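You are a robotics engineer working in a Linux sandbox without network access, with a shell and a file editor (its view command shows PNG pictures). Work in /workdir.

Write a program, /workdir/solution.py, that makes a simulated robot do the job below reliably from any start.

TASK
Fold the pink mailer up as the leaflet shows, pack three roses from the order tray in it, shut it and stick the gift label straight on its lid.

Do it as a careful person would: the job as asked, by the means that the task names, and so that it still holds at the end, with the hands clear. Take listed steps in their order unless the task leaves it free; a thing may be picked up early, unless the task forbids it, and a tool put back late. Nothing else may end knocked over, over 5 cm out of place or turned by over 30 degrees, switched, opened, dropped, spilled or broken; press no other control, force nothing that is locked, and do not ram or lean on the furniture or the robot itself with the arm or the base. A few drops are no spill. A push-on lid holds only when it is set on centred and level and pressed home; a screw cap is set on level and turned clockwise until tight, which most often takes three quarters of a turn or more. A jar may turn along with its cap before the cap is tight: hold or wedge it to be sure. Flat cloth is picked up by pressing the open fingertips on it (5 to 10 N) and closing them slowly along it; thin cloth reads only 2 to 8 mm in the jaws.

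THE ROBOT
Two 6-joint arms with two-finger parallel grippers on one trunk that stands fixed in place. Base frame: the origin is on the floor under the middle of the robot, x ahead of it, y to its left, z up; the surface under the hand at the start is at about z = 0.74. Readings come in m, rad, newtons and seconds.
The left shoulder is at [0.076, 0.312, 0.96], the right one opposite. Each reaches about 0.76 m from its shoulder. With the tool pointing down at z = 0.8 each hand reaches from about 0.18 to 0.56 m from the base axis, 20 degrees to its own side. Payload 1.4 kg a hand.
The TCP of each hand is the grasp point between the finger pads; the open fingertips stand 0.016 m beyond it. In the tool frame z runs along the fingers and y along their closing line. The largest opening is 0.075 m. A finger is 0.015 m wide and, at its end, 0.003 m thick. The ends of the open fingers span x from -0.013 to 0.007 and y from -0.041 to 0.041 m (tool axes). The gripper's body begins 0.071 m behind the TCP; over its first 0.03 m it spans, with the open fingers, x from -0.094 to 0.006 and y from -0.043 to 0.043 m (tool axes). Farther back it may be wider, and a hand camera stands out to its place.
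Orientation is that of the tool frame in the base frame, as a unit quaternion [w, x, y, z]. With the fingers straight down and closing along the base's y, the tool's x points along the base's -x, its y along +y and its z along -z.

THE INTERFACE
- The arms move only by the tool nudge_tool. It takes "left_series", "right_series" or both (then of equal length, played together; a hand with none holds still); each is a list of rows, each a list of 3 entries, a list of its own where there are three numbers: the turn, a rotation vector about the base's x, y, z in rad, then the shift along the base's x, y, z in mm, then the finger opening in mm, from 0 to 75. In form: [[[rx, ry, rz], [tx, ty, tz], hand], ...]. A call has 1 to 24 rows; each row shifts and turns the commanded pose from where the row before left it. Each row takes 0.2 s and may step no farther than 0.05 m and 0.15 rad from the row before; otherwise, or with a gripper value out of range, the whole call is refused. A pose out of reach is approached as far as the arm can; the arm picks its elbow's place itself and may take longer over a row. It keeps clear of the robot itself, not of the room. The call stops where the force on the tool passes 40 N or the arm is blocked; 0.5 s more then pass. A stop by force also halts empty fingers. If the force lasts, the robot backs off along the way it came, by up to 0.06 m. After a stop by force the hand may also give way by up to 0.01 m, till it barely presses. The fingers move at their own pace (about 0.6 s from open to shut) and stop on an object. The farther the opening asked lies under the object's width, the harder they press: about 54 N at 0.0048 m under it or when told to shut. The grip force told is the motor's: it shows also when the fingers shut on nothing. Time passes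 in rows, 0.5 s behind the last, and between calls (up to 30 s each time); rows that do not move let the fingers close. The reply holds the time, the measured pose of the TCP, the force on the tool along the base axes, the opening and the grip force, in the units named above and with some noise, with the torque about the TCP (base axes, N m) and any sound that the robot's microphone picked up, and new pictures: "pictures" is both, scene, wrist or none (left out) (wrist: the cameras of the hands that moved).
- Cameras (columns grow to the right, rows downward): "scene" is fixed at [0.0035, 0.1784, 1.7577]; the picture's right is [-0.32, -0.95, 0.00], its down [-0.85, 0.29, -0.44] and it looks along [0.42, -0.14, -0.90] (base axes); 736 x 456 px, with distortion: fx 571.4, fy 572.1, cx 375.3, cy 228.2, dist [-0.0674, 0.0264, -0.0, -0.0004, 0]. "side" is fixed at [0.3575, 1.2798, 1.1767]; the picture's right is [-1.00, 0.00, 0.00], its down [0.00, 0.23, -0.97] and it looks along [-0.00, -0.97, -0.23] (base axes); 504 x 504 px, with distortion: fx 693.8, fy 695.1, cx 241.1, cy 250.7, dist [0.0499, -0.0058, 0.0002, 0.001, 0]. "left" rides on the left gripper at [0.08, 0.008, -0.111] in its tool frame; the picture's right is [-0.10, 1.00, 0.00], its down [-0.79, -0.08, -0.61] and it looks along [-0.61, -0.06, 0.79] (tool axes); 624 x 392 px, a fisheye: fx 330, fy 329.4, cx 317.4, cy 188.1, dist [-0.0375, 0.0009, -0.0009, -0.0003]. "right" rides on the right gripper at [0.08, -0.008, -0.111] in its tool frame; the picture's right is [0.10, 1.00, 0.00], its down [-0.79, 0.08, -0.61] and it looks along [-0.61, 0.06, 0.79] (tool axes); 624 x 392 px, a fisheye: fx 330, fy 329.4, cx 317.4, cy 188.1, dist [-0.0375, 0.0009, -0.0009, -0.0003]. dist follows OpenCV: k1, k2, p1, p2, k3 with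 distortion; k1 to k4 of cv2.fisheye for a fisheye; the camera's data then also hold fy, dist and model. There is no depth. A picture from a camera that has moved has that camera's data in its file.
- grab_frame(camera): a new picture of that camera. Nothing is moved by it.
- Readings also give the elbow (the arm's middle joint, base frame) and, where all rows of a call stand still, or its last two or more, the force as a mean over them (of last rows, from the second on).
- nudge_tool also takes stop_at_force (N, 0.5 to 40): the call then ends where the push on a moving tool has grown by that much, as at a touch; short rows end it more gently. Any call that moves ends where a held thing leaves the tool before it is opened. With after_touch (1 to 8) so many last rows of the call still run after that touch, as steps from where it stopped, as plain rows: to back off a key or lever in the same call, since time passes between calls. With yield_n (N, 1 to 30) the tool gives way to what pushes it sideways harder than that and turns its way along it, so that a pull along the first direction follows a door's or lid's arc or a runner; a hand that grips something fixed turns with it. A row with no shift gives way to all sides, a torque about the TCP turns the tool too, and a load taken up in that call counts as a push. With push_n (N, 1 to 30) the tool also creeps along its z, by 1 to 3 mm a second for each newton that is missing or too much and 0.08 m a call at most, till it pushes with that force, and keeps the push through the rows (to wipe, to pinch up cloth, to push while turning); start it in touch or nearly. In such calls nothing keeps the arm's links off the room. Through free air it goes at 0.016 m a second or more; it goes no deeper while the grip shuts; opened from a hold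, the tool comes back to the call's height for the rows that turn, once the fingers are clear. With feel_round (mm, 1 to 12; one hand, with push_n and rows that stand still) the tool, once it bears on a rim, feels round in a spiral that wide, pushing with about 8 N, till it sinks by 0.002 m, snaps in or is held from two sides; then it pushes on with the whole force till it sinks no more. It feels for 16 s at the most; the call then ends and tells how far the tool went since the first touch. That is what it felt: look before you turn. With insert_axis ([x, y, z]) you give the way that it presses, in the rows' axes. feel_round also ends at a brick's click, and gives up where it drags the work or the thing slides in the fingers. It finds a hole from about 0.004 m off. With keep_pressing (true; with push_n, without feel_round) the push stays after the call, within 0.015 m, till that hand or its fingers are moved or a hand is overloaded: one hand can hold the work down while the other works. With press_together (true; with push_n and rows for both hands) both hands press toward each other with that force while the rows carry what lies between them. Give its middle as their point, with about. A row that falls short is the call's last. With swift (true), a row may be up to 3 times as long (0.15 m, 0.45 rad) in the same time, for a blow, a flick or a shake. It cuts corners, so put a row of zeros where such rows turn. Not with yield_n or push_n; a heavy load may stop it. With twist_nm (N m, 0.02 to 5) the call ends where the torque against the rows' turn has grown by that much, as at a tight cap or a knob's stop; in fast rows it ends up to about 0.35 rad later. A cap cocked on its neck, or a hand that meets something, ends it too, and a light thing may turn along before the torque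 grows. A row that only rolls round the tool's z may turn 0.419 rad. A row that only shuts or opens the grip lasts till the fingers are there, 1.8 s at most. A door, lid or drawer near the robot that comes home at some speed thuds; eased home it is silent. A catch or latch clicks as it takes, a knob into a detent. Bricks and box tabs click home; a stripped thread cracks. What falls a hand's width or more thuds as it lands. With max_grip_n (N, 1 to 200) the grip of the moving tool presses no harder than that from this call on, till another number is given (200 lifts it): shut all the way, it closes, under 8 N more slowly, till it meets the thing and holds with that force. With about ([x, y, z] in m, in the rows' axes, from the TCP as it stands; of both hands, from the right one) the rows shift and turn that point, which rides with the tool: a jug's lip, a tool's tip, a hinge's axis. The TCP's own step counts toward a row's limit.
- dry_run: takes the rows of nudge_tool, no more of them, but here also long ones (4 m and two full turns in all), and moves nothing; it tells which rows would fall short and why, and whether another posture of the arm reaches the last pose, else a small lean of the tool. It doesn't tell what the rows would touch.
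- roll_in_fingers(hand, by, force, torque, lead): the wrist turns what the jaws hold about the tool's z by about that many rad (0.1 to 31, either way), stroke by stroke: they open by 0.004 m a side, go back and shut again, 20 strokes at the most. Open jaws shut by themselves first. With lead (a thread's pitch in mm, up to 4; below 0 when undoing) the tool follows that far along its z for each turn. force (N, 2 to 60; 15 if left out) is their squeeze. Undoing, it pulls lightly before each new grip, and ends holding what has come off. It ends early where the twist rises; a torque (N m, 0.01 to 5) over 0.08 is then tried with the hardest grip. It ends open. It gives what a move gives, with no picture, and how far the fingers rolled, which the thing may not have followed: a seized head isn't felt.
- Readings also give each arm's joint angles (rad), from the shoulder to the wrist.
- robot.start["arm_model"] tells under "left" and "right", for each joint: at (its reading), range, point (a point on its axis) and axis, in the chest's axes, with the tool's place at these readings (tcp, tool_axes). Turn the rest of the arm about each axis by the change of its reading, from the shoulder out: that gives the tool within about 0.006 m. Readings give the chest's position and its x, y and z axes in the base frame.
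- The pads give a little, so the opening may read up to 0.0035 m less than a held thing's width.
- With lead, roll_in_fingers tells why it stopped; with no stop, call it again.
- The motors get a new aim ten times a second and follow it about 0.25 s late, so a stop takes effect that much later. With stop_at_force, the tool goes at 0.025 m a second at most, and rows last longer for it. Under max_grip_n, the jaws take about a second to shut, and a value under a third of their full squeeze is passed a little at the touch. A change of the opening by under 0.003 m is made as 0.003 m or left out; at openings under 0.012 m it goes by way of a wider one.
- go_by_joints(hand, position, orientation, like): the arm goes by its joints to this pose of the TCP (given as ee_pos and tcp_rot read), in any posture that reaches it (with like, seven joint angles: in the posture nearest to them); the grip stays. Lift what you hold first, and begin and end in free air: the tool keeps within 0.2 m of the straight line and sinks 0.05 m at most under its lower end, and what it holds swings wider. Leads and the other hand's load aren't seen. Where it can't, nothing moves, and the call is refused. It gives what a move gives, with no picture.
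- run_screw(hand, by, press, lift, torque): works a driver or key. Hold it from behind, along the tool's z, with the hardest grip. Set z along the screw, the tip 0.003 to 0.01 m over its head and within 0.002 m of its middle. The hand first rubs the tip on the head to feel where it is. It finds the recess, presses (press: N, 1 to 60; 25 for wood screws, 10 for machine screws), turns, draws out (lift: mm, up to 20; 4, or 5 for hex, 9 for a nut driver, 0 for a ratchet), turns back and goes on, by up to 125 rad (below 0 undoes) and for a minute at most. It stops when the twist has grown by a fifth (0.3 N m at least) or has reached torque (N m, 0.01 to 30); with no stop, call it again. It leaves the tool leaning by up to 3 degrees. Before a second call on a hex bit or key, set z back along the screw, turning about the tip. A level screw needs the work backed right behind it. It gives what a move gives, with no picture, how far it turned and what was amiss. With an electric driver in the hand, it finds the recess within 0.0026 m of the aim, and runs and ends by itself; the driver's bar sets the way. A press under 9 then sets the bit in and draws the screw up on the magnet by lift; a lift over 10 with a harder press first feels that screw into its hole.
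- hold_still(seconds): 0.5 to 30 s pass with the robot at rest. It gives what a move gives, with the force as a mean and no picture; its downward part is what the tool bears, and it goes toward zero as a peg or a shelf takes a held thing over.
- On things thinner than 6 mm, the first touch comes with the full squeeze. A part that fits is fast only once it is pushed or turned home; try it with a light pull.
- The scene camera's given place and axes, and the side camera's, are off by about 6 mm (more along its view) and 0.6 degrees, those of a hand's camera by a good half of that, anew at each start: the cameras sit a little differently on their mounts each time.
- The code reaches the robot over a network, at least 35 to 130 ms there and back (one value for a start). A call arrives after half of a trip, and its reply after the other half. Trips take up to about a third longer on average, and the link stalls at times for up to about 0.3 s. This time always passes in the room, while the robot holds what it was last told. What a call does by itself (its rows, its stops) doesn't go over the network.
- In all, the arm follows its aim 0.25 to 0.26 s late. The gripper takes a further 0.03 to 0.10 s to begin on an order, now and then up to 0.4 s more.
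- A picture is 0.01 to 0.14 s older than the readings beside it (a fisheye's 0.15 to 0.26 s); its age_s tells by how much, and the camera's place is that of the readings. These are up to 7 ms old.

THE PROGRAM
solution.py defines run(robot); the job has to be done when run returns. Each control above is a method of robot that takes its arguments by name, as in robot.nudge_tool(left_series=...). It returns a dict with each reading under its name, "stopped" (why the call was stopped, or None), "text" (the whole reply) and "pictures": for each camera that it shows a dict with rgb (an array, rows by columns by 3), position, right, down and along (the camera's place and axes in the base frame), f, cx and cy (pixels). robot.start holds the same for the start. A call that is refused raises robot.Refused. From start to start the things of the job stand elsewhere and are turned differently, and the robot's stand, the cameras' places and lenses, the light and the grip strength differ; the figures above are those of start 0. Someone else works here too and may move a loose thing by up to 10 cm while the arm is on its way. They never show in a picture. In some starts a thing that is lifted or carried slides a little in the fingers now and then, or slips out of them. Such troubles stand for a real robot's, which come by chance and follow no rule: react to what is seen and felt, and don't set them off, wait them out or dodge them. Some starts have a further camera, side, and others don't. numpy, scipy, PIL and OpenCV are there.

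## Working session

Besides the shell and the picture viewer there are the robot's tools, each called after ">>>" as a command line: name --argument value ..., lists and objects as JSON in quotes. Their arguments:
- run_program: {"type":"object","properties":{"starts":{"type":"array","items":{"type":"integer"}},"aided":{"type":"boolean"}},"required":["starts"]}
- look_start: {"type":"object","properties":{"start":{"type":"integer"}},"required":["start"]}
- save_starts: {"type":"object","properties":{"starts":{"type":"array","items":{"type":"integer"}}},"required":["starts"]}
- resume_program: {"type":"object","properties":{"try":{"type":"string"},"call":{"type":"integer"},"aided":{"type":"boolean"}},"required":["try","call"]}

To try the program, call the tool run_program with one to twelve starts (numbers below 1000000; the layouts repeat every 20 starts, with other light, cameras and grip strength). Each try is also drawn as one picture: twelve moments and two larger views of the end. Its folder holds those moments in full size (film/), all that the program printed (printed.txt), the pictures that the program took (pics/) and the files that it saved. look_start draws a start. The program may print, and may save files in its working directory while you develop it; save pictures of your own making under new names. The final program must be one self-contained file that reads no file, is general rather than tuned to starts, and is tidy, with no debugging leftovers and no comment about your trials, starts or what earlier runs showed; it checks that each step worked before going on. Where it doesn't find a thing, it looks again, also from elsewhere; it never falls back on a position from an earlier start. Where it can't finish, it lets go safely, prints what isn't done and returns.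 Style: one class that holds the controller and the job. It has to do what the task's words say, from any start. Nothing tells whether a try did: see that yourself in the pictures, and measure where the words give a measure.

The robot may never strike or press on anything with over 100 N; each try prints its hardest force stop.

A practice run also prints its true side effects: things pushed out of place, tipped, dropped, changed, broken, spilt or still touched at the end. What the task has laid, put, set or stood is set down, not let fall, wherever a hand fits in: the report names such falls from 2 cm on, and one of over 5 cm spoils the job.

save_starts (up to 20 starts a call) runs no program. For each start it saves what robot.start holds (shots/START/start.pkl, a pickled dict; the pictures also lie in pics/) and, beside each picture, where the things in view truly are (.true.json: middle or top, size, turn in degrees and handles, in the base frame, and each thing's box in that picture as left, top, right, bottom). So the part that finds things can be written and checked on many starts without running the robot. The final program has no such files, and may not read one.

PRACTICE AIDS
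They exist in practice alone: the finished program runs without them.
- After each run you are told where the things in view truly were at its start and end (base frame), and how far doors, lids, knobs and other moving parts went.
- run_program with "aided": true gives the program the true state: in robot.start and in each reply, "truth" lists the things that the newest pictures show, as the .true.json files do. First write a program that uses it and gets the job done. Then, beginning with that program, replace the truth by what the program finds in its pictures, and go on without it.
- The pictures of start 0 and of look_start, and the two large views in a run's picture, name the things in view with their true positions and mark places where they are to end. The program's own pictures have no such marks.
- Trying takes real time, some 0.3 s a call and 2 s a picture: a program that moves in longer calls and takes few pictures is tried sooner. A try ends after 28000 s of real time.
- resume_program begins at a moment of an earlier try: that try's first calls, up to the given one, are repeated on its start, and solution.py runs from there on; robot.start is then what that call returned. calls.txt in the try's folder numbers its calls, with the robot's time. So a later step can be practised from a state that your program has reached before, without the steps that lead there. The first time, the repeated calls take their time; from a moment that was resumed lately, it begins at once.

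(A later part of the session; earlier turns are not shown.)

```bash
cd /workdir && cat src/d_fit.py src/z_dev.py exp/y2.py
```

```text
    # ------------------------------------------------------------------ seeing how the mailer is folded
    # A state lists the mailer's shift (u, v) and turn from where it is thought to be, and then the values of self.fold.

    def edges(self, views, state, sighted=True):
        """Yields the Edges of the panels' near faces in each View."""
        fold, turn = dict(zip(self.fold, state[3:])), self.rot(2, np.radians(state[2]))
        axes, shifts = map(np.array, zip(*(self.frame(panel, fold) for panel in OUTLINE)))
        axes, shifts = turn @ axes, shifts @ turn.T + [*state[:2], 0]
        for view in views:
            eye = (self.to_mailer(view.position) - shifts)[:, None] @ axes
            flat = EDGE + np.outer(eye[EDGE_PANEL, 0, 2] > 1.5, [0, 0, 3])
            points = np.einsum('nij,knj->kni', axes[EDGE_PANEL], flat) + shifts[EDGE_PANEL]
            pixels, within, ahead = self.project(view, self.to_base(points))
            outward = (ahead - pixels)[:, ::-1] * [1, -1]
            length = np.linalg.norm(outward, axis=1) + 1e-9
            outward *= (np.sign(np.sum(outward * (pixels - within), 1)) / length)[:, None]
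            length, shape = np.minimum(5 * length, 12), np.zeros(view.hidden.shape, np.uint8)
            if sighted:
                local = (points[1] - shifts[:, None]) @ axes
                share = (local[..., 2] - 1.5) / (local - eye + 1e-9)[..., 2]
                u, v, _ = np.int32(np.clip(local + share[..., None] * (eye - local) + 300, 0, 599)).T
                length *= ~((PANEL_MAP[v, u] == np.arange(len(axes))) & (np.abs(share.T - 0.5) < 0.5)).any(1)
                for number in range(len(axes)):
                    cv2.fillPoly(shape, [np.int32(8 * pixels - 4 * outward)[EDGE_PANEL == number]], 1, shift=3)
            yield Edges(pixels, outward, length, shape)

    def card_map(self, view):
        """+1 where a View shows the card or the roses, -1 where it shows something else, 0 where it is hidden."""
        tints = self.tints(view.picture['rgb'])
        middle = np.mean([np.median(np.r_[tints['flush'][tints['pink'] == kind], 0.4 * kind]) for kind in (0, 1)])
        return np.float32(np.clip(8 * (cv2.GaussianBlur(tints['flush'], (0, 0), 0.8) - middle), -1, 1) * ~view.hidden)

    @staticmethod
    def profiles(image, edges, offsets):
        lines = edges.pixels[:, None] + edges.outward[:, None] * np.reshape(offsets, (-1, 1))
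        return cv2.remap(image, np.float32(lines), None, cv2.INTER_LINEAR)

    def agreement(self, views, cards, state):
        """How well a state fits the pictures, and the share of its silhouette that is not card."""
        total = 0
        for view, card, edges in zip(views, cards, self.edges(views, state)):
            crowd = np.maximum(1 - cdist(edges.pixels, edges.pixels) / 7, 0) @ edges.length / 7
            contrast = edges.length / np.maximum(crowd, 1) @ self.profiles(card, edges, (-2, 2)) @ (1, -1)
            covered = card[edges.shape > 0]
            total += (np.array([covered.sum() + 4 * contrast, np.sum(covered < 0), np.sum(covered != 0)])
                      * np.linalg.norm(view.position - self.origin) / view.picture['f'] / view.play)
        return total[0], (total[1] + 0.01) / (total[2] + 0.01)

    def find_edges(self, card, edges, reach):
        """How far out each edge is found in a picture, and the length of edge for which that counts."""
        bare = ~self.profiles(edges.shape, edges, (3, 7)).any(1)
        sums = np.cumsum(self.profiles(card, edges, np.arange(-reach - 2, reach + 8.1, 0.5) - 0.25), 1)
        inside, here, near, far = sums[:, :-20], sums[:, 4:-16], sums[:, 8:-12], sums[:, 20:]
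        drop = (here - inside) / 4 - np.where(bare[:, None], (far - here) / 24 + (near - here) / 12, (near - here) / 4)
        offsets = np.arange(-reach, reach + 0.1, 0.5)
        seen = (drop.max(1) > 1.05) & (bare | EDGE_CUT & (reach < 10))
        return offsets[np.argmax(drop * (drop > 1.05) * (1 - 0.2 * np.abs(offsets) / reach), 1)], seen * edges.length

    def refine(self, views, cards, state, spread, reaches):
        """The state near this one at which the panels' edges lie on those in the pictures; the cameras may give a little."""
        size = len(state)
        spread, change = np.r_[spread, np.kron([view.play for view in views], CAMERA_PLAY)], np.zeros(size + 6 * len(views))

        def edges_at(change, sighted=False):
            moved = [view._replace(position=view.position + play[:3], axes=self.matrix(play[3:]) @ view.axes)
                     for view, play in zip(views, (change * spread)[size:].reshape(-1, 6))]
            return list(self.edges(moved, state + (change * spread)[:size], sighted))
        for reach in reaches:
            each = edges_at(change, True)
            goal, length = np.hstack([self.find_edges(card, edges, reach) for card, edges in zip(cards, each)])
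            slopes = 1e5 * np.array([np.hstack([np.sum((new.pixels - old.pixels) * old.outward, 1) for old, new in
                                                zip(each, edges_at(change + step))]) for step in 1e-5 * np.eye(len(change))])
            goal += change @ slopes
            for scale in np.geomspace(reach / 2, max(reach / 6, 0.8), 8):
                weights = length / 20 / (scale + (goal - change @ slopes) ** 2 / scale / 3) ** 2
                change = np.linalg.solve(weights * slopes @ slopes.T + np.eye(len(change)), weights * slopes @ goal)
        self.last_score = (change * spread)[size:]
        return state + (change * spread)[:size]

    def fit_mailer(self, views, expected):
        """Fits the mailer's place and folds to the pictures; expected are the folds that should just have changed."""
        cards, parts = [self.card_map(view) for view in views], ['u', 'v', 'turn', *self.fold]
        spread = np.array([12 if part in expected else self.drift.get(part, 2.5) for part in parts])

        def best(states):
            return max(states, key=lambda state: self.agreement(views, cards, state)[0])
        starts = [np.r_[0, 0, 0, list({**self.fold, **change}.values())] for change in (expected, {})[:1 + bool(expected)]]
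        for scatter in (0, 30, 60):
            if scatter:
                starts = [np.r_[self.search(lambda draws: [-self.agreement(views, cards, np.r_[draw, start[3:]])[0] for draw in draws],
                                            start[:3], scatter * np.array([1, 1, 0.3]), 5, 30), start[3:]] for start in starts]
            state = best([self.refine(views, cards, start, spread, (24, 12, 6)) for start in starts])
            for part in expected:
                number, (low, high) = parts.index(part), sorted((expected[part], self.fold[part]))
                state = best([state, *(np.r_[state[:number], value, state[number + 1:]] for value in np.arange(low - 20, high + 30, 4))])
            state = self.refine(views, cards, state, spread, (8, 4))
            self.misfit = self.agreement(views, cards, state)[1], scatter
            if self.misfit[0] < 0.08:
                self.origin, self.yaw = self.to_base([*state[:2], 0]), self.yaw + np.radians(state[2])
                self.fold = dict(zip(self.fold, state[3:]))
                return True
        return False

    def look(self, side, expected=None):
        """Takes a hand aside and sees how the mailer lies and is folded; failing that, looks again from elsewhere."""
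        before, self.fold = self.fold, {**self.fold, **(expected or {})}
        self.travel(side, self.aside(side))
        loose = {part: angle for part, angle in self.fold.items() if part not in self.drift}
        self.fold = before
        views = [self.hand_view(side), self.hand_view(-side), self.scene_view()]
        if not self.fit_mailer(views, expected or {}):
            views[2] = self.look_at(side, self.to_base((0, 0, 130)))
            self.park(side)
            if not self.fit_mailer([*views, self.scene_view()], {**loose, **(expected or {})}):
                raise self.Failed('the mailer is not seen as it should be')

    def fix(self, angles):
        """Notes folds that cannot change any more."""
        self.fold.update(angles)
        self.drift.update(dict.fromkeys(angles, 0.01))

import pickle, base64, traceback, time
np.set_printoptions(precision=1, suppress=True, linewidth=200)
TN = {'front wall': ('wall', FRONT), 'back wall': ('wall', BACK), 'lid': 'lid', 'tuck flap': 'tuck'}
for _s, _n in NAME.items():
    TN.update({_n + ' front ear': ('ear', FRONT, _s), _n + ' back ear': ('ear', BACK, _s), _n + ' outer wall': ('outer', _s), _n + ' wall top': ('top', _s), _n + ' inner wall': ('inner', _s), _n + ' lid wing': ('wing', _s)})
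SHORT = {v: ''.join(w[0] for w in k.split()) for k, v in TN.items()}; SHORT.update(tuck='tk', tilt='tilt', lift='lift', roll='roll')
def plain(x):
    if isinstance(x, (Way, Block, View)): return ['#' + type(x).__name__, *map(plain, x)]
    if isinstance(x, dict): return {k: plain(v) for k, v in x.items()}
    if isinstance(x, (list, tuple)): return type(x)(map(plain, x))
    if isinstance(x, np.ndarray) and x.ndim == 3 and x.dtype == np.uint8: return ['#png', cv2.imencode('.png', x)[1].tobytes()]
    if isinstance(x, np.ndarray) and x.ndim == 2 and x.dtype == bool: return ['#mask', cv2.imencode('.png', np.uint8(x))[1].tobytes()]
    return x
def rich(x):
    if isinstance(x, list) and x and isinstance(x[0], str) and x[0][:1] == '#':
        if x[0] == '#png': return cv2.imdecode(np.frombuffer(x[1], np.uint8), 1)
        if x[0] == '#mask': return cv2.imdecode(np.frombuffer(x[1], np.uint8), 0) > 0
        return globals()[x[0][1:]](*map(rich, x[1:]))
    if isinstance(x, dict): return {k: rich(v) for k, v in x.items()}
    if isinstance(x, (list, tuple)): return type(x)(map(rich, x))
    return x
def r0(x): return str(np.round(x).astype(int).tolist()).replace(' ', '')
class Stop(BaseException): pass
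class Spy:
    def __init__(s, robot, dev): s.__dict__.update(r=robot, d=dev)
    def __getattr__(s, name):
        f = getattr(s.r, name)
        if name in ('start', 'Refused'): return f
        def call(**kw):
            o = f(**kw); s.d.n += 1; s.d.note(o)
            if name not in ('dry_run', 'grab_frame'):
                extra = [l for l in o['text'].split('\n') if not l.startswith(('t:', 'left_', 'right_', 'chest', 'stops so far', 'left joints', 'right joints'))]
                if extra: s.d.say('   !!', s.d.n, str(extra)[:300])
            return o
        return call
class Dev(Packer):
    def __init__(s, robot, state=None):
        s.txt = open('log.txt', 'w'); s.pk = open('log.pkl', 'wb'); s.n = 0; s.true = {}; s.shown = {}; s.T = {}; s.last_truth = []
        super().__init__(robot); s.robot = Spy(robot, s)
        if state: s.__dict__.update(state)
        s.note(robot.start)
    def say(s, *a): print(*a, file=s.txt, flush=True)
    def note(s, o):
        if not o.get('truth'): return
        s.last_truth = o['truth']; s.T.update({t['name']: t for t in o['truth']})
        roses = [t for t in o['truth'] if t['name'] == 'rose']
        if roses: s.T['roses'] = roses
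        T = {t['name'][12:]: t for t in o['truth'] if t['name'].startswith('pink mailer')}
        s.true.update({TN[k]: t['now'] for k, t in T.items() if k in TN})
        m = T.get('')
        if m:
            y = np.radians(m['yaw'] + 90); U = np.array([np.cos(y), np.sin(y), 0])
            if abs(m['tilt']) < 2:
                def uz(n): p = (np.array(T[n]['pivot']) - m['centre']) * 1000; return complex(p @ U, p[2])
                for n in T:
                    if 'back wall' not in T and n in ('left back ear', 'right back ear', 'lid'): s.true['wall', BACK] = np.degrees(np.angle(uz(n) - 54))
                    if 'front wall' not in T and n in ('left front ear', 'right front ear'): s.true['wall', FRONT] = np.degrees(np.angle(-np.conj(uz(n) + 54)))
                w = np.exp(1j * np.radians(s.true.get(('wall', BACK), 0)))
                for n in T:
                    if 'lid' not in T and n in ('left lid wing', 'right lid wing', 'tuck flap'): s.true['lid'] = np.degrees(np.angle((uz(n) - 54 - 57.3 * w) / w))
            c, sn = s.unit(m['tilt'])
            K = {'front wall': (54 - 108 * c, 0), 'back wall': (54, 0), 'left outer wall': (54 - 54 * c, 88.3), 'right outer wall': (54 - 54 * c, -88.3)}
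            a = [(54 - 54 * c, 0)] + [v for k, v in K.items() if k in T]; b = [m['centre'][:2]] + [T[k]['pivot'][:2] for k in K if k in T]
            a = np.array(a) / 1000 @ [1, 1j]; b = np.array(b) @ [1, 1j]
            y = np.angle(np.sum((b - b.mean()) * np.conj(a - a.mean())) + 0.003 * np.exp(1j * y)); o = b.mean() - a.mean() * np.exp(1j * y)
            g = getattr(s, 'gauge', (0, 0)); o = o * np.exp(1j * g[1]) + g[0]; s.pose = np.array([o.real, o.imag, 0.74]), y + g[1]; s.true.update(tilt=m['tilt'], lift=round(1000 * (m['centre'][2] - .7415) - 54 * sn) * (m['tilt'] > 3))
    def news(s):
        now = {SHORT[k]: round(v) for k, v in s.true.items()}
        L = s.T.get('gift label'); g = getattr(s, 'gauge', (0, 0))
        if L and s.true.get('lid', 0) > 80: p = L['centre'][:2] @ np.array([1, 1j]) * np.exp(1j * g[1]) + g[0]; now['label'] = r0([*s.to_mailer(np.array([p.real, p.imag, L['centre'][2]])), L['yaw'] + 90 + np.degrees(g[1] - s.pose[1]), L['tilt']])
        if hasattr(s, 'pose'): now['box'] = r0([*s.to_mailer(s.pose[0])[:2], np.degrees(s.pose[1] - s.yaw)])
        out = ' '.join(f'{k}={v}' for k, v in sorted(now.items()) if s.shown.get(k, 0) != v); s.shown = now
        return out
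    def state(s): return {k: v for k, v in s.__dict__.items() if k not in ('robot', 'reply', 'pk', 'txt')}
    def mark(s, tag, **kw):
        pickle.dump(plain(dict(tag=tag, n=s.n, state=s.state(), reply={k: v for k, v in s.reply.items() if k != 'pictures'}, **kw)), s.pk); s.pk.flush()
        if s.pk.tell() > 25e6: s.pk = open(f'log{s.n:04}.pkl', 'wb')
    def move(s, paths, hold=0, **options):
        st = [f for f in traceback.extract_stack()[:-1] if f.name not in ('go', 'move')]
        tag = st[-1].name
        if getattr(s, 'watch', 0) and tag != 'travel' and s.last_truth: options.setdefault('pictures', 'wrist')
        super().move(paths, hold, **options); t = s.news()
        for h, p in paths.items():
            tip = s.tip(h)
            if tag != 'travel' or getattr(s, 'loud', 0): s.say(f"{s.n} {tag} {NAME[h][0]} {r0(tip)} d={r0(tip - s.to_mailer(p[-1].point))} F={r0(np.array(s.reply[NAME[h] + '_contact_force']) @ s.rot(2, s.yaw))} g={s.gap(h):.1f} {t}"); t = ''
        if t: s.say(s.n, tag, t)
    def snap(s, cam='side'):
        if cam in s.robot.start['pictures'] or cam in getattr(s, 'cams', ()): s.robot.grab_frame(camera=cam)
    def fit_errors(s, sights):
        ok = super().fit_errors(sights); s.say('fit', ok, np.array(s.last_score), s.news())
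        if not ok: s.mark('sights', sights=sights)
        elif hasattr(s, 'pose'): d = s.yaw - s.pose[1]; s.gauge = s.origin[:2] @ [1, 1j] - s.pose[0][:2] @ [1, 1j] * np.exp(1j * d), d; s.pose = s.origin, s.yaw
        return ok
    def survey(s, views):
        ok = super().survey(views); s.mark('survey', views=views[:1] if ok or len(views) == 1 else views); return ok
    def fit_mailer(s, views, changed):
        who = traceback.extract_stack()[-3].name; s.mark('fit', views=views, changed=changed, who=who, own=True); t = s.news()
        ok = super().fit_mailer(views, changed); s.news()
        fresh = {TN[x['name'][12:]] for x in s.last_truth if x['name'][12:] in TN}
        e = [f'{SHORT[k]}={s.fold[k]:.0f}' for k in s.fold if k in changed or k in s.true and abs(s.fold[k] - s.true[k]) > 5]
        if hasattr(s, 'pose'): e.append(s.shown['box'])
        s.say(s.n, 'LOOK', who, t, '=>', 'ok' if ok else 'BAD', f'{s.misfit[0]:.2f}/{s.misfit[1]}', *e); s.mark(who); return ok
    def let_go(s, side):
        s.mark('let_go'); return super().let_go(side)
    def until(s, done, step, failure, tries=3):
        super().until(done, step, failure, tries)
        if 'flat mailer' in failure: s.mark('calibrate')
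    def fold_mailer(s): s.stage(super().fold_mailer)
    def pack_roses(s): s.stage(super().pack_roses)
    def shut_mailer(s): s.stage(super().shut_mailer)
    def stick_label(s): s.stage(super().stick_label)
    def stage(s, f):
        try: f()
        except Exception as e: s.say('EXC', repr(e), [f'{f.name}:{f.lineno}' for f in traceback.extract_tb(e.__traceback__) if f.name not in ('until', '<lambda>')][1:]); raise
        s.mark(f.__name__); s.say('=====', f.__name__, s.n, s.reply['t'])
    def look_at(s, side, target):
        v = super().look_at(side, target); s.mark('at', view=v, target=target, who=traceback.extract_stack()[-2].name); return v
    def find_roses(s, views, middle, half):
        r = super().find_roses(views, middle, half); g = getattr(s, 'gauge', (0, 0))
        T = [(t['centre'][:2] @ np.array([1, 1j]) * np.exp(1j * g[1]) + g[0], t['tilt']) for t in s.T.get('roses', [])]
        s.say(s.n, 'roses', [r0(s.to_mailer(p)[:2]) for p in r], 'true', [r0([*s.to_mailer(np.array([p.real, p.imag, 0]))[:2], t]) for p, t in T]); return r
    def label_miss(s, view, *a):
        r = super().label_miss(view, *a); s.say(s.n, 'label seen', r and (r[0] + LABEL_PLACE, r[1]), round(float(s.last_score), 2), s.news(), s.shown.get('label')); return r
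    def tip_up(s, side):
        r = super().tip_up(side); s.say('   edge', r0(s.last_score)); return r
    def best_place(s, *a):
        p = super().best_place(*a); s.say('place', r0([*s.origin[:2] * 1000, np.degrees(s.yaw)]), p and r0([*p[0][:2] * 1000, np.degrees(p[1])]), r0(s.last_score)); return p
    def route(s, side, start, goal, gap):
        c = super().route(side, start, goal, gap); room = s.clearance(side, np.linspace(c[:-1], c[1:], 15, axis=1), gap).ravel()
        if room.min() < min(8, room[0] - 2, room[-1] - 2): s.say('   tight route', NAME[side], r0([room[0], room.min(), room[-1], room.argmin()]))
        return c
def run(robot):
    st = rich(pickle.loads(base64.b64decode(STATE)))
    if st: st = min(st, key=lambda x: np.abs(np.r_[x[0]['left_joint angles'], x[0]['right_joint angles']] - np.r_[robot.start['left_joint angles'], robot.start['right_joint angles']]).sum())[1]
    b = Exp(robot, st)
    if not st: b.cams = list(robot.start['pictures'])
    try: b.exp()
    except Stop: b.say('stop')
    except Exception as e: b.say('EXC', repr(e), [f'{f.name}:{f.lineno}' for f in traceback.extract_tb(e.__traceback__)][2:])
    b.say('end t', b.reply['t'], 'cpu', round(time.process_time()))
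class Exp(Dev):
    def exp(s):
        s.watch = 1; s.work()
```

```bash
cd /workdir && cat src/f_fold.py
```

```text
    # ------------------------------------------------------------------ moves that many steps share

    def until(self, done, step, failure, tries=3):
        """Repeats a step till it has worked."""
        for attempt in range(tries):
            if done():
                return
            step(attempt)
        if not done():
            raise self.Failed(failure)

    def aside(self, side):
        """A hand's waiting place, clear of the mailer however it is folded, and with it in view."""
        return min((self.at(side, (-25 - nearer, 205, 180 - nearer / 4), (10, 0, 25)) for nearer in range(0, 81, 20)),
                   key=lambda way: self.awkward(side, [way]))

    def play(self, side, path, **options):
        self.travel(side, path[0])
        self.go(side, *path[1:], **options)

    def path_press(self, side, point, turn, push):
        down = self.at(side, point, turn, force=(0, 0, -push), speed=4)
        return [self.eased(down, 40, 30), self.eased(down, 8, 15), self.eased(down, 0, 4), down]

    def press(self, side, point, turn, push):
        path = self.path_press(side, point, turn, push)
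        self.play(side, path[:2])
        self.settle(side)
        self.go(side, *path[2:])

    def release(self, side, gap=None, draw=45):
        """Takes the force off a hand, opens it to this gap, and draws it back along its fingers."""
        eased = self.eased(self.way[side])
        opened = eased._replace(gap=gap or eased.gap)
        self.go(side, eased, *[opened] * 3, self.drawn(opened, 10, 6), self.drawn(opened, draw))

    def grip(self, side, path, least=1.2, most=5):
        """Follows the path with open fingers and shuts them; tells whether they hold card, and lets go if not."""
        self.play(side, path)
        if path[-1].gap:
            self.settle(side)
        self.go(side, path[-1]._replace(gap=0), hold=4)
        held = least < self.gap(side) < most
        if not held:
            self.release(side, path[0].gap)
        return held

    def hold_down(self, side, push=9):
        """A hand that holds a wall presses the mailer on the table just where it is, with no strain sideways."""
        self.offset[side] = np.zeros(3)
        self.go(side, self.way[side]._replace(point=self.to_base(self.tip(side)), force=np.array([0., 0., -push])))

    def swung(self, way, end, angle):
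        """This Way, turned along with the front or back wall."""
        return self.turned(way, 1, -end * angle, (54 * end, 0, 1.5))

    # ------------------------------------------------------------------ the back and front walls

    def path_pry_ear(self, side, force=8.5):
        """One fingertip pushes on the cut edge of the flat back ear and takes it up by friction."""
        turn, u = (0, 0, 12), 77

        def edge(angle, push, lift, radius=49.5):
            c, s = self.unit(angle)
            return self.at(side, (u, 85 + radius * c, radius * s), turn, 50,
                           (0, -push * c - lift * s, lift * c - push * s), 1, 4)
        return [self.at(side, (u, 142, 50), turn, 50, finger=1), self.at(side, (u, 142, 12), turn, 50, finger=1),
                edge(0, 0, -2, 57), *(edge(0, force * share, -2) for share in (.12, .25, .45, .6, .8, 1, 1)),
                *(edge(angle, np.interp(angle, (20, 50), (force, 6)), min(2, angle / 9)) for angle in range(4, 56, 4)),
                edge(45, 2, 1), self.at(side, (u, 142, 35), turn, 50, finger=1, speed=8)]

    def path_grip_ear(self, side, angle):
        """The outer finger slides down behind the lifted back ear and stands it up; then the fingers shut on it."""
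        def pad(angle, depth, gap=40, push=2.5, off=0.):
            (c, s), (co, so) = self.unit(angle), self.unit(25)
            way = self.at(side, (72, 85 + 49.5 * c + 1.5 * s - depth * so + off, 49.5 * s - depth * co),
                          (0, 0, 25), gap, (0, -push * s, push * c), 1, 5)
            return way._replace(axes=way.axes @ self.rot(1, 0.14))
        depth = min(20, 49.5 * self.unit(angle)[1] - 1)
        return [pad(angle, depth, push=0, off=8), pad(angle, depth, push=0),
                *(pad(angle + (60 - angle) * share, depth + (28 - depth) * share) for share in (.25, .5, .75, 1)),
                pad(65, 28, 26, 1), pad(65, 28, 14, 1), pad(65, 28, 0, 1, -1.5)]

    def path_lift_wall(self, side, grip):
        """The held ear swings the back wall up till its crease gives, and is let go where the wall stays."""
        grip = self.eased(grip, speed=12)
        rest = self.swung(grip, BACK, 27)
        return [*(self.swung(grip, BACK, angle) for angle in range(7, 57, 7)), rest,
                self.shifted(rest, (0, 15 * side, 0))._replace(gap=40), self.shifted(rest, (-20, 30 * side, 60))._replace(gap=40)]

    def path_flatten_ear(self, side):
        """The shut fingers press the back ear flat again."""
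        def tip(angle, push, off=4):
            point = self.spot(('ear', BACK, LEFT), (78, 118, off), {('ear', BACK, LEFT): angle})
            return self.at(side, point, (0, -20, 0), 0, (0, 0, -push), speed=8)
        return [self.eased(tip(45, 0, 12), 45, 25), tip(45, 0, 12), tip(20, 2), tip(-8, 3), tip(15, 0),
                self.eased(tip(15, 0), 70, 25)]

    def path_turn_lid_over(self, side):
        """The shut fingers go under the lifted tuck, swing the lid over the base and slide down to press the wall."""
        def tip(angle, v=50, push=1., speed=16):
            c, s = self.unit(angle)
            radius, share = np.interp(angle, (85, 130), (180, 92)), np.clip(angle / 100, 0, 1)
            force = np.array([-s, -1.6 * (1 - share), c]) - 0.6 * (angle > 85) * np.array([c, 0, s])
            return self.at(side, (54 + radius * c + 3 * s, v - 25 * share ** 3, 3 + radius * s),
                           (0, -25 * (1 - share), np.interp(angle, (110, 170), (45, 15))), 0,
                           push * 270 / radius * force, speed=speed)
        start = self.fold['wall', BACK]
        return [tip(start + 15, 135, 0, 30), tip(start - 6, 115, 0, 20), tip(start - 6, 65, 0),
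                tip(start + 3, 55, 0.6, 6), *(tip(angle) for angle in np.linspace(start + 12, 126, 10)),
                *(self.behind_wall(side, *stage) for stage in
                  ((130, 80, 3, 3), (128, 65, 4, 4), (130, 54, 5, 4), (138, 54, 7, 1), (146, 54, 9, 0), (150, 54, 14, 0)))]

    def behind_wall(self, side, angle, radius, push, slide, speed=6):
        c, s = self.unit(angle)
        return self.at(side, (54 + radius * c + 3 * s, 25, 3 + radius * s), (0, 0, 25), 0,
                       (-push * s - slide * c, 0, push * c - slide * s), speed=speed)

    def path_leave_wall(self, side):
        return [*(self.behind_wall(side, *stage) for stage in ((148, 54, 4, 0), (135, 56, 1, 0), (110, 75, 0, -1, 12))),
                *(self.at(side, point, (0, 0, 45), speed=20) for point in ((70, 40, 120), (85, 60, 170), (85, 160, 170)))]

    def path_tip_over(self, side):
        """The shut fingers push the upright lid back till the mailer lies on it."""
        def tip(angle, v=0, push=0.3, speed=10):
            (c, s), radius = self.unit(angle), np.interp(angle, (20, 80), (155, 185))
            return self.at(side, (54 + radius * c - 5 * s, v, radius * s + 5 * c), (-80, -30 + (90 - angle) / 5, 35),
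                           force=(push * s, 0, -push * c), speed=speed)
        start = self.fold['wall', BACK] + 18
        return [tip(start, 160, 0), tip(start, 0, 0, 25), *(tip(angle) for angle in (80, 65, 50, 35, 25, 18, 18, 18)),
                self.eased(tip(18), 50, 12)]

    def on_front_wall(self, side, share, gap=0, height=25):
        """The Way at which the fingers straddle the front wall, when that share of the way to standing is done.

        The tipped mailer first rocks forward as a whole, so that the crease then bends the right way.
        """
        tilt, lift = (self.fold[part] * (1 - share) for part in ('tilt', 'lift'))
        wall, push = np.interp(tilt, (5, 55), (87, self.fold['wall', FRONT])), np.interp(tilt, (45, 70), (3, 0))
        way = self.swung(self.at(side, (-54, 30 + 0.7 * height, height), (-90, 0, 35), gap, speed=12), FRONT, tilt + wall - 90)
        c, s = self.unit(tilt)
        return self.shifted(way, (108 - 108 * c, 0, 108 * s + lift))._replace(force=np.array([0., 0., -push]))

    def path_nudge_wall(self, side, goal):
        """The shut fingers push the upright lid by its wing, so that the back wall passes to this angle."""
        now = self.fold['wall', BACK]
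        way = np.sign(goal - now)

        def tip(angle, v=100, speed=12):
            return self.at(side, self.spot('lid', (185, v, 1.5 - 5.5 * way), {('wall', BACK): angle}),
                           (0, 5, 45) if way > 0 else (0, -45, 40), speed=speed)
        return [tip(now - 20 * way, 170), tip(now - 20 * way), tip(now - 4 * way), tip(goal, speed=6), tip(goal), tip(goal),
                tip(now - 12 * way, speed=8), tip(now - 12 * way, 170, 20)]

    # ------------------------------------------------------------------ the ears and the side walls

    def path_fold_ear(self, side, end, goal=162):
        """The shut fingers push a standing wall's ear round its crease, toward the wall's inner face; and the way out."""
        ear, wall = ('ear', end, LEFT), self.fold['wall', end]
        stages = (-25, 0, 25, 50, 100, 150)
        turns = {BACK: [(5, 5, 38), (5, 5, 40), (5, -3, 42), (15, -13, 40), (45, -30, 30), (50, -40, 25)],
                 FRONT: [(30, 5, 15), (30, 0, 15), (30, -8, 15), (35, -15, 15), (35, -22, 15), (10, -17, 15)]}[end]
        walls = {BACK: (wall, 88, 90, 90, 90, 88), FRONT: [wall] * 6}[end]

        def tip(angle, push=0.55 - 0.25 * end, radius=32.5 - 2.5 * end, speed=8):
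            *turn, lean = [np.interp(angle, stages, column) for column in (*np.transpose(turns), walls)]
            point, ahead = self.spot(ear, [(80 * end, 85 + radius, -4), (80 * end, 85 + radius, -3)],
                                     {ear: angle, ('wall', end): lean})
            return self.at(side, point, turn, 0, (ahead - point - [0, 0, angle > 100]) * push, speed=speed)
        start = self.fold['ear', end, side]
        return ([tip(start - 20, 0, 72, 20), tip(start - 28, 0, speed=15),
                 *(tip(angle) for angle in np.linspace(start, goal, 10)), tip(goal, 1.5)],
                [tip(goal * .75, 0), tip(goal * .45, 0), tip(goal * .3, 0, 60), self.eased(tip(goal * .3, 0, 90), 40, 25)])

    def path_roll(self, side):
        """The fingers raise a side flap and roll it over, opening on the way; they straddle it and close."""
        parts = 'outer', 'top', 'inner'
        start = np.maximum([self.fold[part, side] for part in parts], (15, 0, 0))

        def pad(v, z, out, gap, force=(0, 0), speed=6, finger=-1):
            return self.at(side, (-12, v, z), (0, -33, out), gap, (0, *force), finger, speed)

        def on_flap(angles, radius, out, gap, push, inward=0., off=3):
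            _, v, z = self.spot(('inner', LEFT), (0, 152.1 + radius, -off), dict(zip(product(parts, [LEFT]), angles)))
            c, s = self.unit(sum(angles))
            return pad(v, z, out, gap, (-push * s - inward, push * c))
        if start.sum() > 115:
            path = [pad(v, z, out, gap, (-push, 0), 8, 1) for v, z, out, gap, push in
                    ((165, 70, 45, 72, 0), (140, 22, 45, 72, 0), (112, 30, 45, 72, 1), (92, 45, 40, 50, 2))]
            path += [pad(62, 62, 28, 34), pad(63, 48, 12, 32, (1, -6), 3), pad(64, 34, 0, 32, (2, -4), 3)]
        else:
            if self.fold['outer', side] < 15:
                path = [pad(226, 70, 30, 0), pad(220, 8, 30, 0, speed=12), pad(199, 8, 30, 0, (-1, 0)),
                        pad(198, 22, 30, 0, (-1.5, 0.5))]
            else:
                path = [on_flap(start, radius, 30, 0, 0, off=12) for radius in (90, 40)]
            path += [on_flap(start + share * np.maximum([80, 35, 10] - start, 0), 42, 30 - 15 * share, 62 * share - 9,
                             1, 1.5 - share) for share in np.linspace(.15, 1, 6)]
            path += [on_flap(np.maximum(angles, start), 36, out, 56, 3, 1) for angles, out in
                     (((88, 35, 12), 13), ((90, 40, 20), 11), ((90, 45, 30), 8), ((90, 50, 40), 5))]
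            path += [pad(50, 45, 0, 56, (0, -5), 5), pad(52, 28, 0, 56, (2, -3), 5), pad(66, 30, 0, 38, (0, -1), 4)]
        return path + [pad(85 - gap / 2, 30, 0, gap, (0, -1), 5) for gap in (30, 22, 14, 14)]

    def on_rolled_wall(self, side, height, gap=0, push=0):
        return self.at(side, (-12, 85, height), (0, -33, 0), gap, (0.2 * push, 0, -push), speed=4)

    def tip_up(self, side):
        """The holding hand tips the mailer till this side's flap is off the table; gives how far its edge has moved."""
        hold, (tcp, axes), edge = self.way[-side], self.tool(-side), (0, 207 * side, 0)
        in_hand = (self.to_base(edge) - tcp) @ axes
        for angle in (7, 11, 15):
            self.go(-side, self.turned(hold._replace(force=0.2 * hold.force, speed=4), 0, angle * side, (0, -88 * side, 0)))
            tcp, axes = self.tool(-side)
            moved = self.to_mailer(tcp + axes @ in_hand) - edge
            self.last_score = moved
            if moved[2] > 25:
                break
        return moved * [1, 1, 0]

    def path_take_side_wall(self, side, u=-22, z=38, lean=38):
        down = self.at(side, (u, 85, z), (0, -lean, 0), 26, speed=12)
        return [self.drawn(down, 60), down]

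    # ------------------------------------------------------------------ the lid

    def on_wing(self, side, angle, gap=0, draw=0, speed=10):
        """The Way at which the fingers straddle a wing of the upright lid, or are drawn back from there."""
        way = self.turned(self.at(side, (0, 0, 0), (-90, 0, 45), gap, speed=speed), 2, side * angle, (0, 0, 0))
        way = self.turned(way, 1, 90 - self.fold['wall', BACK] - self.fold['lid'], (0, 0, 0))
        point = self.spot(('wing', side), (170, side * 108, 1.5), {('wing', side): angle})
        return self.drawn(way._replace(point=self.to_base(point)), draw, speed)

    def path_bend_wing(self, side):
        return [self.on_wing(side, angle) for angle in (15, 30, 45, 60, *[75] * 10, 60, 38)]

    def path_pinch_wing(self, side):
        """One of the open fingers pushes the upright lid's wing right round; then both pinch it against the lid."""
        wing = ('wing', LEFT)

        def pad(angle, gap=70, push=1., radius=36, speed=8):
            lid = self.fold['lid'] + np.interp(angle, (-10, 10, 40, 80), (0, 8, 8, 0))
            at, ahead = self.spot(wing, [(162, 76.4 + radius, -4), (162, 76.4 + radius, -3)], {wing: angle, 'lid': lid})
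            return self.at(side, at, (90, 0, 50), gap, (ahead - at) * push, 1, speed)
        return ([pad(-20, push=0, radius=90), pad(0, push=0, speed=15),
                 *(pad(angle, push=np.interp(angle, (45, 90), (1.6, 1))) for angle in range(30, 136, 15)),
                 pad(145, 52), pad(152, 36), pad(160, 22), pad(170, 12), pad(188, 0, 0)],
                [*(pad(angle, gap, 0, speed=2) for angle, gap in ((152, 36), (120, 70), (85, 70))),
                 pad(60, push=0), pad(0, push=0, radius=94, speed=20)])

    def on_tuck(self, side, lid, tuck, gap=0, radius=33, speed=10):
        """The Way at which the fingers straddle the tuck from its tip."""
        way = self.at(side, (0, 0, 0), (90, 0, 30), gap, speed=speed)
        way = self.turned(way, 1, 90 - self.fold['wall', BACK] - lid - tuck, (0, 0, 0))
        return way._replace(point=self.to_base(self.spot('tuck', (215.5 + radius, 25 * side, 1.5),
                                                         {'lid': lid, 'tuck': tuck})))

    def path_bend_tuck(self, side):
        stages = (0, 15), (0, 30), (0, 45), (0, 60), (-15, 85), (-35, 115), (-25, 85), (-15, 60)
        return [self.on_tuck(side, *stage) for stage in stages]

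    def path_lower_lid(self, side):
        """The shut fingers push the upright lid forward from behind, till it stays half shut."""
        def tip(angle, push=0., off=2, speed=8):
            c, s = self.unit(angle)
            force = np.array([-c, 0, -s]) + 0.8 * (angle < 45) * np.array([s, 0, -c])
            return self.at(side, self.spot('lid', (199, 8, -off), {'lid': angle}),
                           (-90, np.interp(angle, (0, 60), (22, 0)), 30), 0, push * force, speed=speed)
        start = self.fold['lid']
        return [tip(start, off=25), tip(start, off=4), *(tip(angle, 1.1) for angle in np.linspace(start, 40, 4)[1:]),
                tip(60, 0.7), *[tip(78, 0.5)] * 10, tip(50), tip(35), tip(35, off=40, speed=15)]

    def path_shut_lid(self, side):
        """The front fingertip bends the tuck in and leads it behind the front wall; the other presses the lid home."""
        def front(lid, tuck, off=1., speed=6):
            at, ahead = self.spot('tuck', [(240.5, 8, -off), (240.5, 8, 1 - off)], {'lid': lid, 'tuck': tuck})
            return self.at(side, at, (-90, -15, 30), 50, (ahead - at) * (tuck - self.fold['tuck']) / 20, -1, speed)

        def back(angle, push=0., off=1):
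            return self.at(side, self.spot('lid', (165, 8, -off), {'lid': angle}), (-90, 10, 30), 60, (0, 0, -push), 1, 6)
        lid, tuck = self.fold['lid'], self.fold['tuck']
        return [front(lid, tuck, 40), front(lid, tuck, 6, 12), front(lid, tuck), front(lid, 90),
                *(front(angle, 115) for angle in np.linspace(lid + 5, 66, 4)), front(72, 112),
                back(75, 1.5), back(82, 2), back(90, 4), *[back(90, 6)] * 3, back(90), back(90, off=50)]

    # ------------------------------------------------------------------ roses and label

    def on_rose(self, place, spin, lean, gap, rise=0, speed=25):
        """The Way at which the fingers are round the head of a rose that stands at this place."""
        axes = self.rot(2, np.radians(spin)) @ self.rot(1, -np.radians(lean)) @ DOWN
        return Way(place + [0, 0, (35 + rise) / 1000] + axes @ [0.006, 0, 0.014], axes, gap, np.zeros(3), 0, speed)

    def path_set_rose(self, slot, gap=0):
        u, v, spin, lean = slot
        return [self.on_rose(self.to_base((u - short, v, 0)), np.degrees(self.yaw) + spin, lean, gap, rise, speed)
                for short, rise, speed in ((15, 80, 20), (5, 53, 10), (0, 0, 8))]

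    def on_label(self, middle, yaw, hold, u, z, gap=0, speed=10):
        """The right hand's Way for a label's near end: u along it and z over its middle; hold is slant and lean."""
        (slant, lean), frame = np.radians(hold), self.rot(2, yaw)
        axes = frame @ self.rot(1, -lean) @ self.rot(0, slant) @ self.rot(2, -np.pi / 2) @ DOWN
        return Way(middle + frame @ [u, 0, z] / 1000, axes, gap, np.zeros(3), 0, speed)

    def path_lay_label(self, hold, middle):
        return [self.on_label(middle, self.yaw, hold, u, z, speed=4) for u, z in LAY]

    def label_hold(self):
        """The hold on the label that is easiest both at the feeder and over the lid."""
        def cost(hold):
            ways = [self.on_label(*self.label, hold, u, z) for u, z in ((-70, 25), PEEL[0], PEEL[-1])]
            ways += self.path_lay_label(hold, self.to_base(LABEL_PLACE))
            return self.awkward(RIGHT, ways, 'feeder', 'label') + abs(hold[0] - 25) + 3 * abs(hold[1] - 60)
        return min(product(range(-20, 41, 5), range(45, 71, 5)), key=cost)
```

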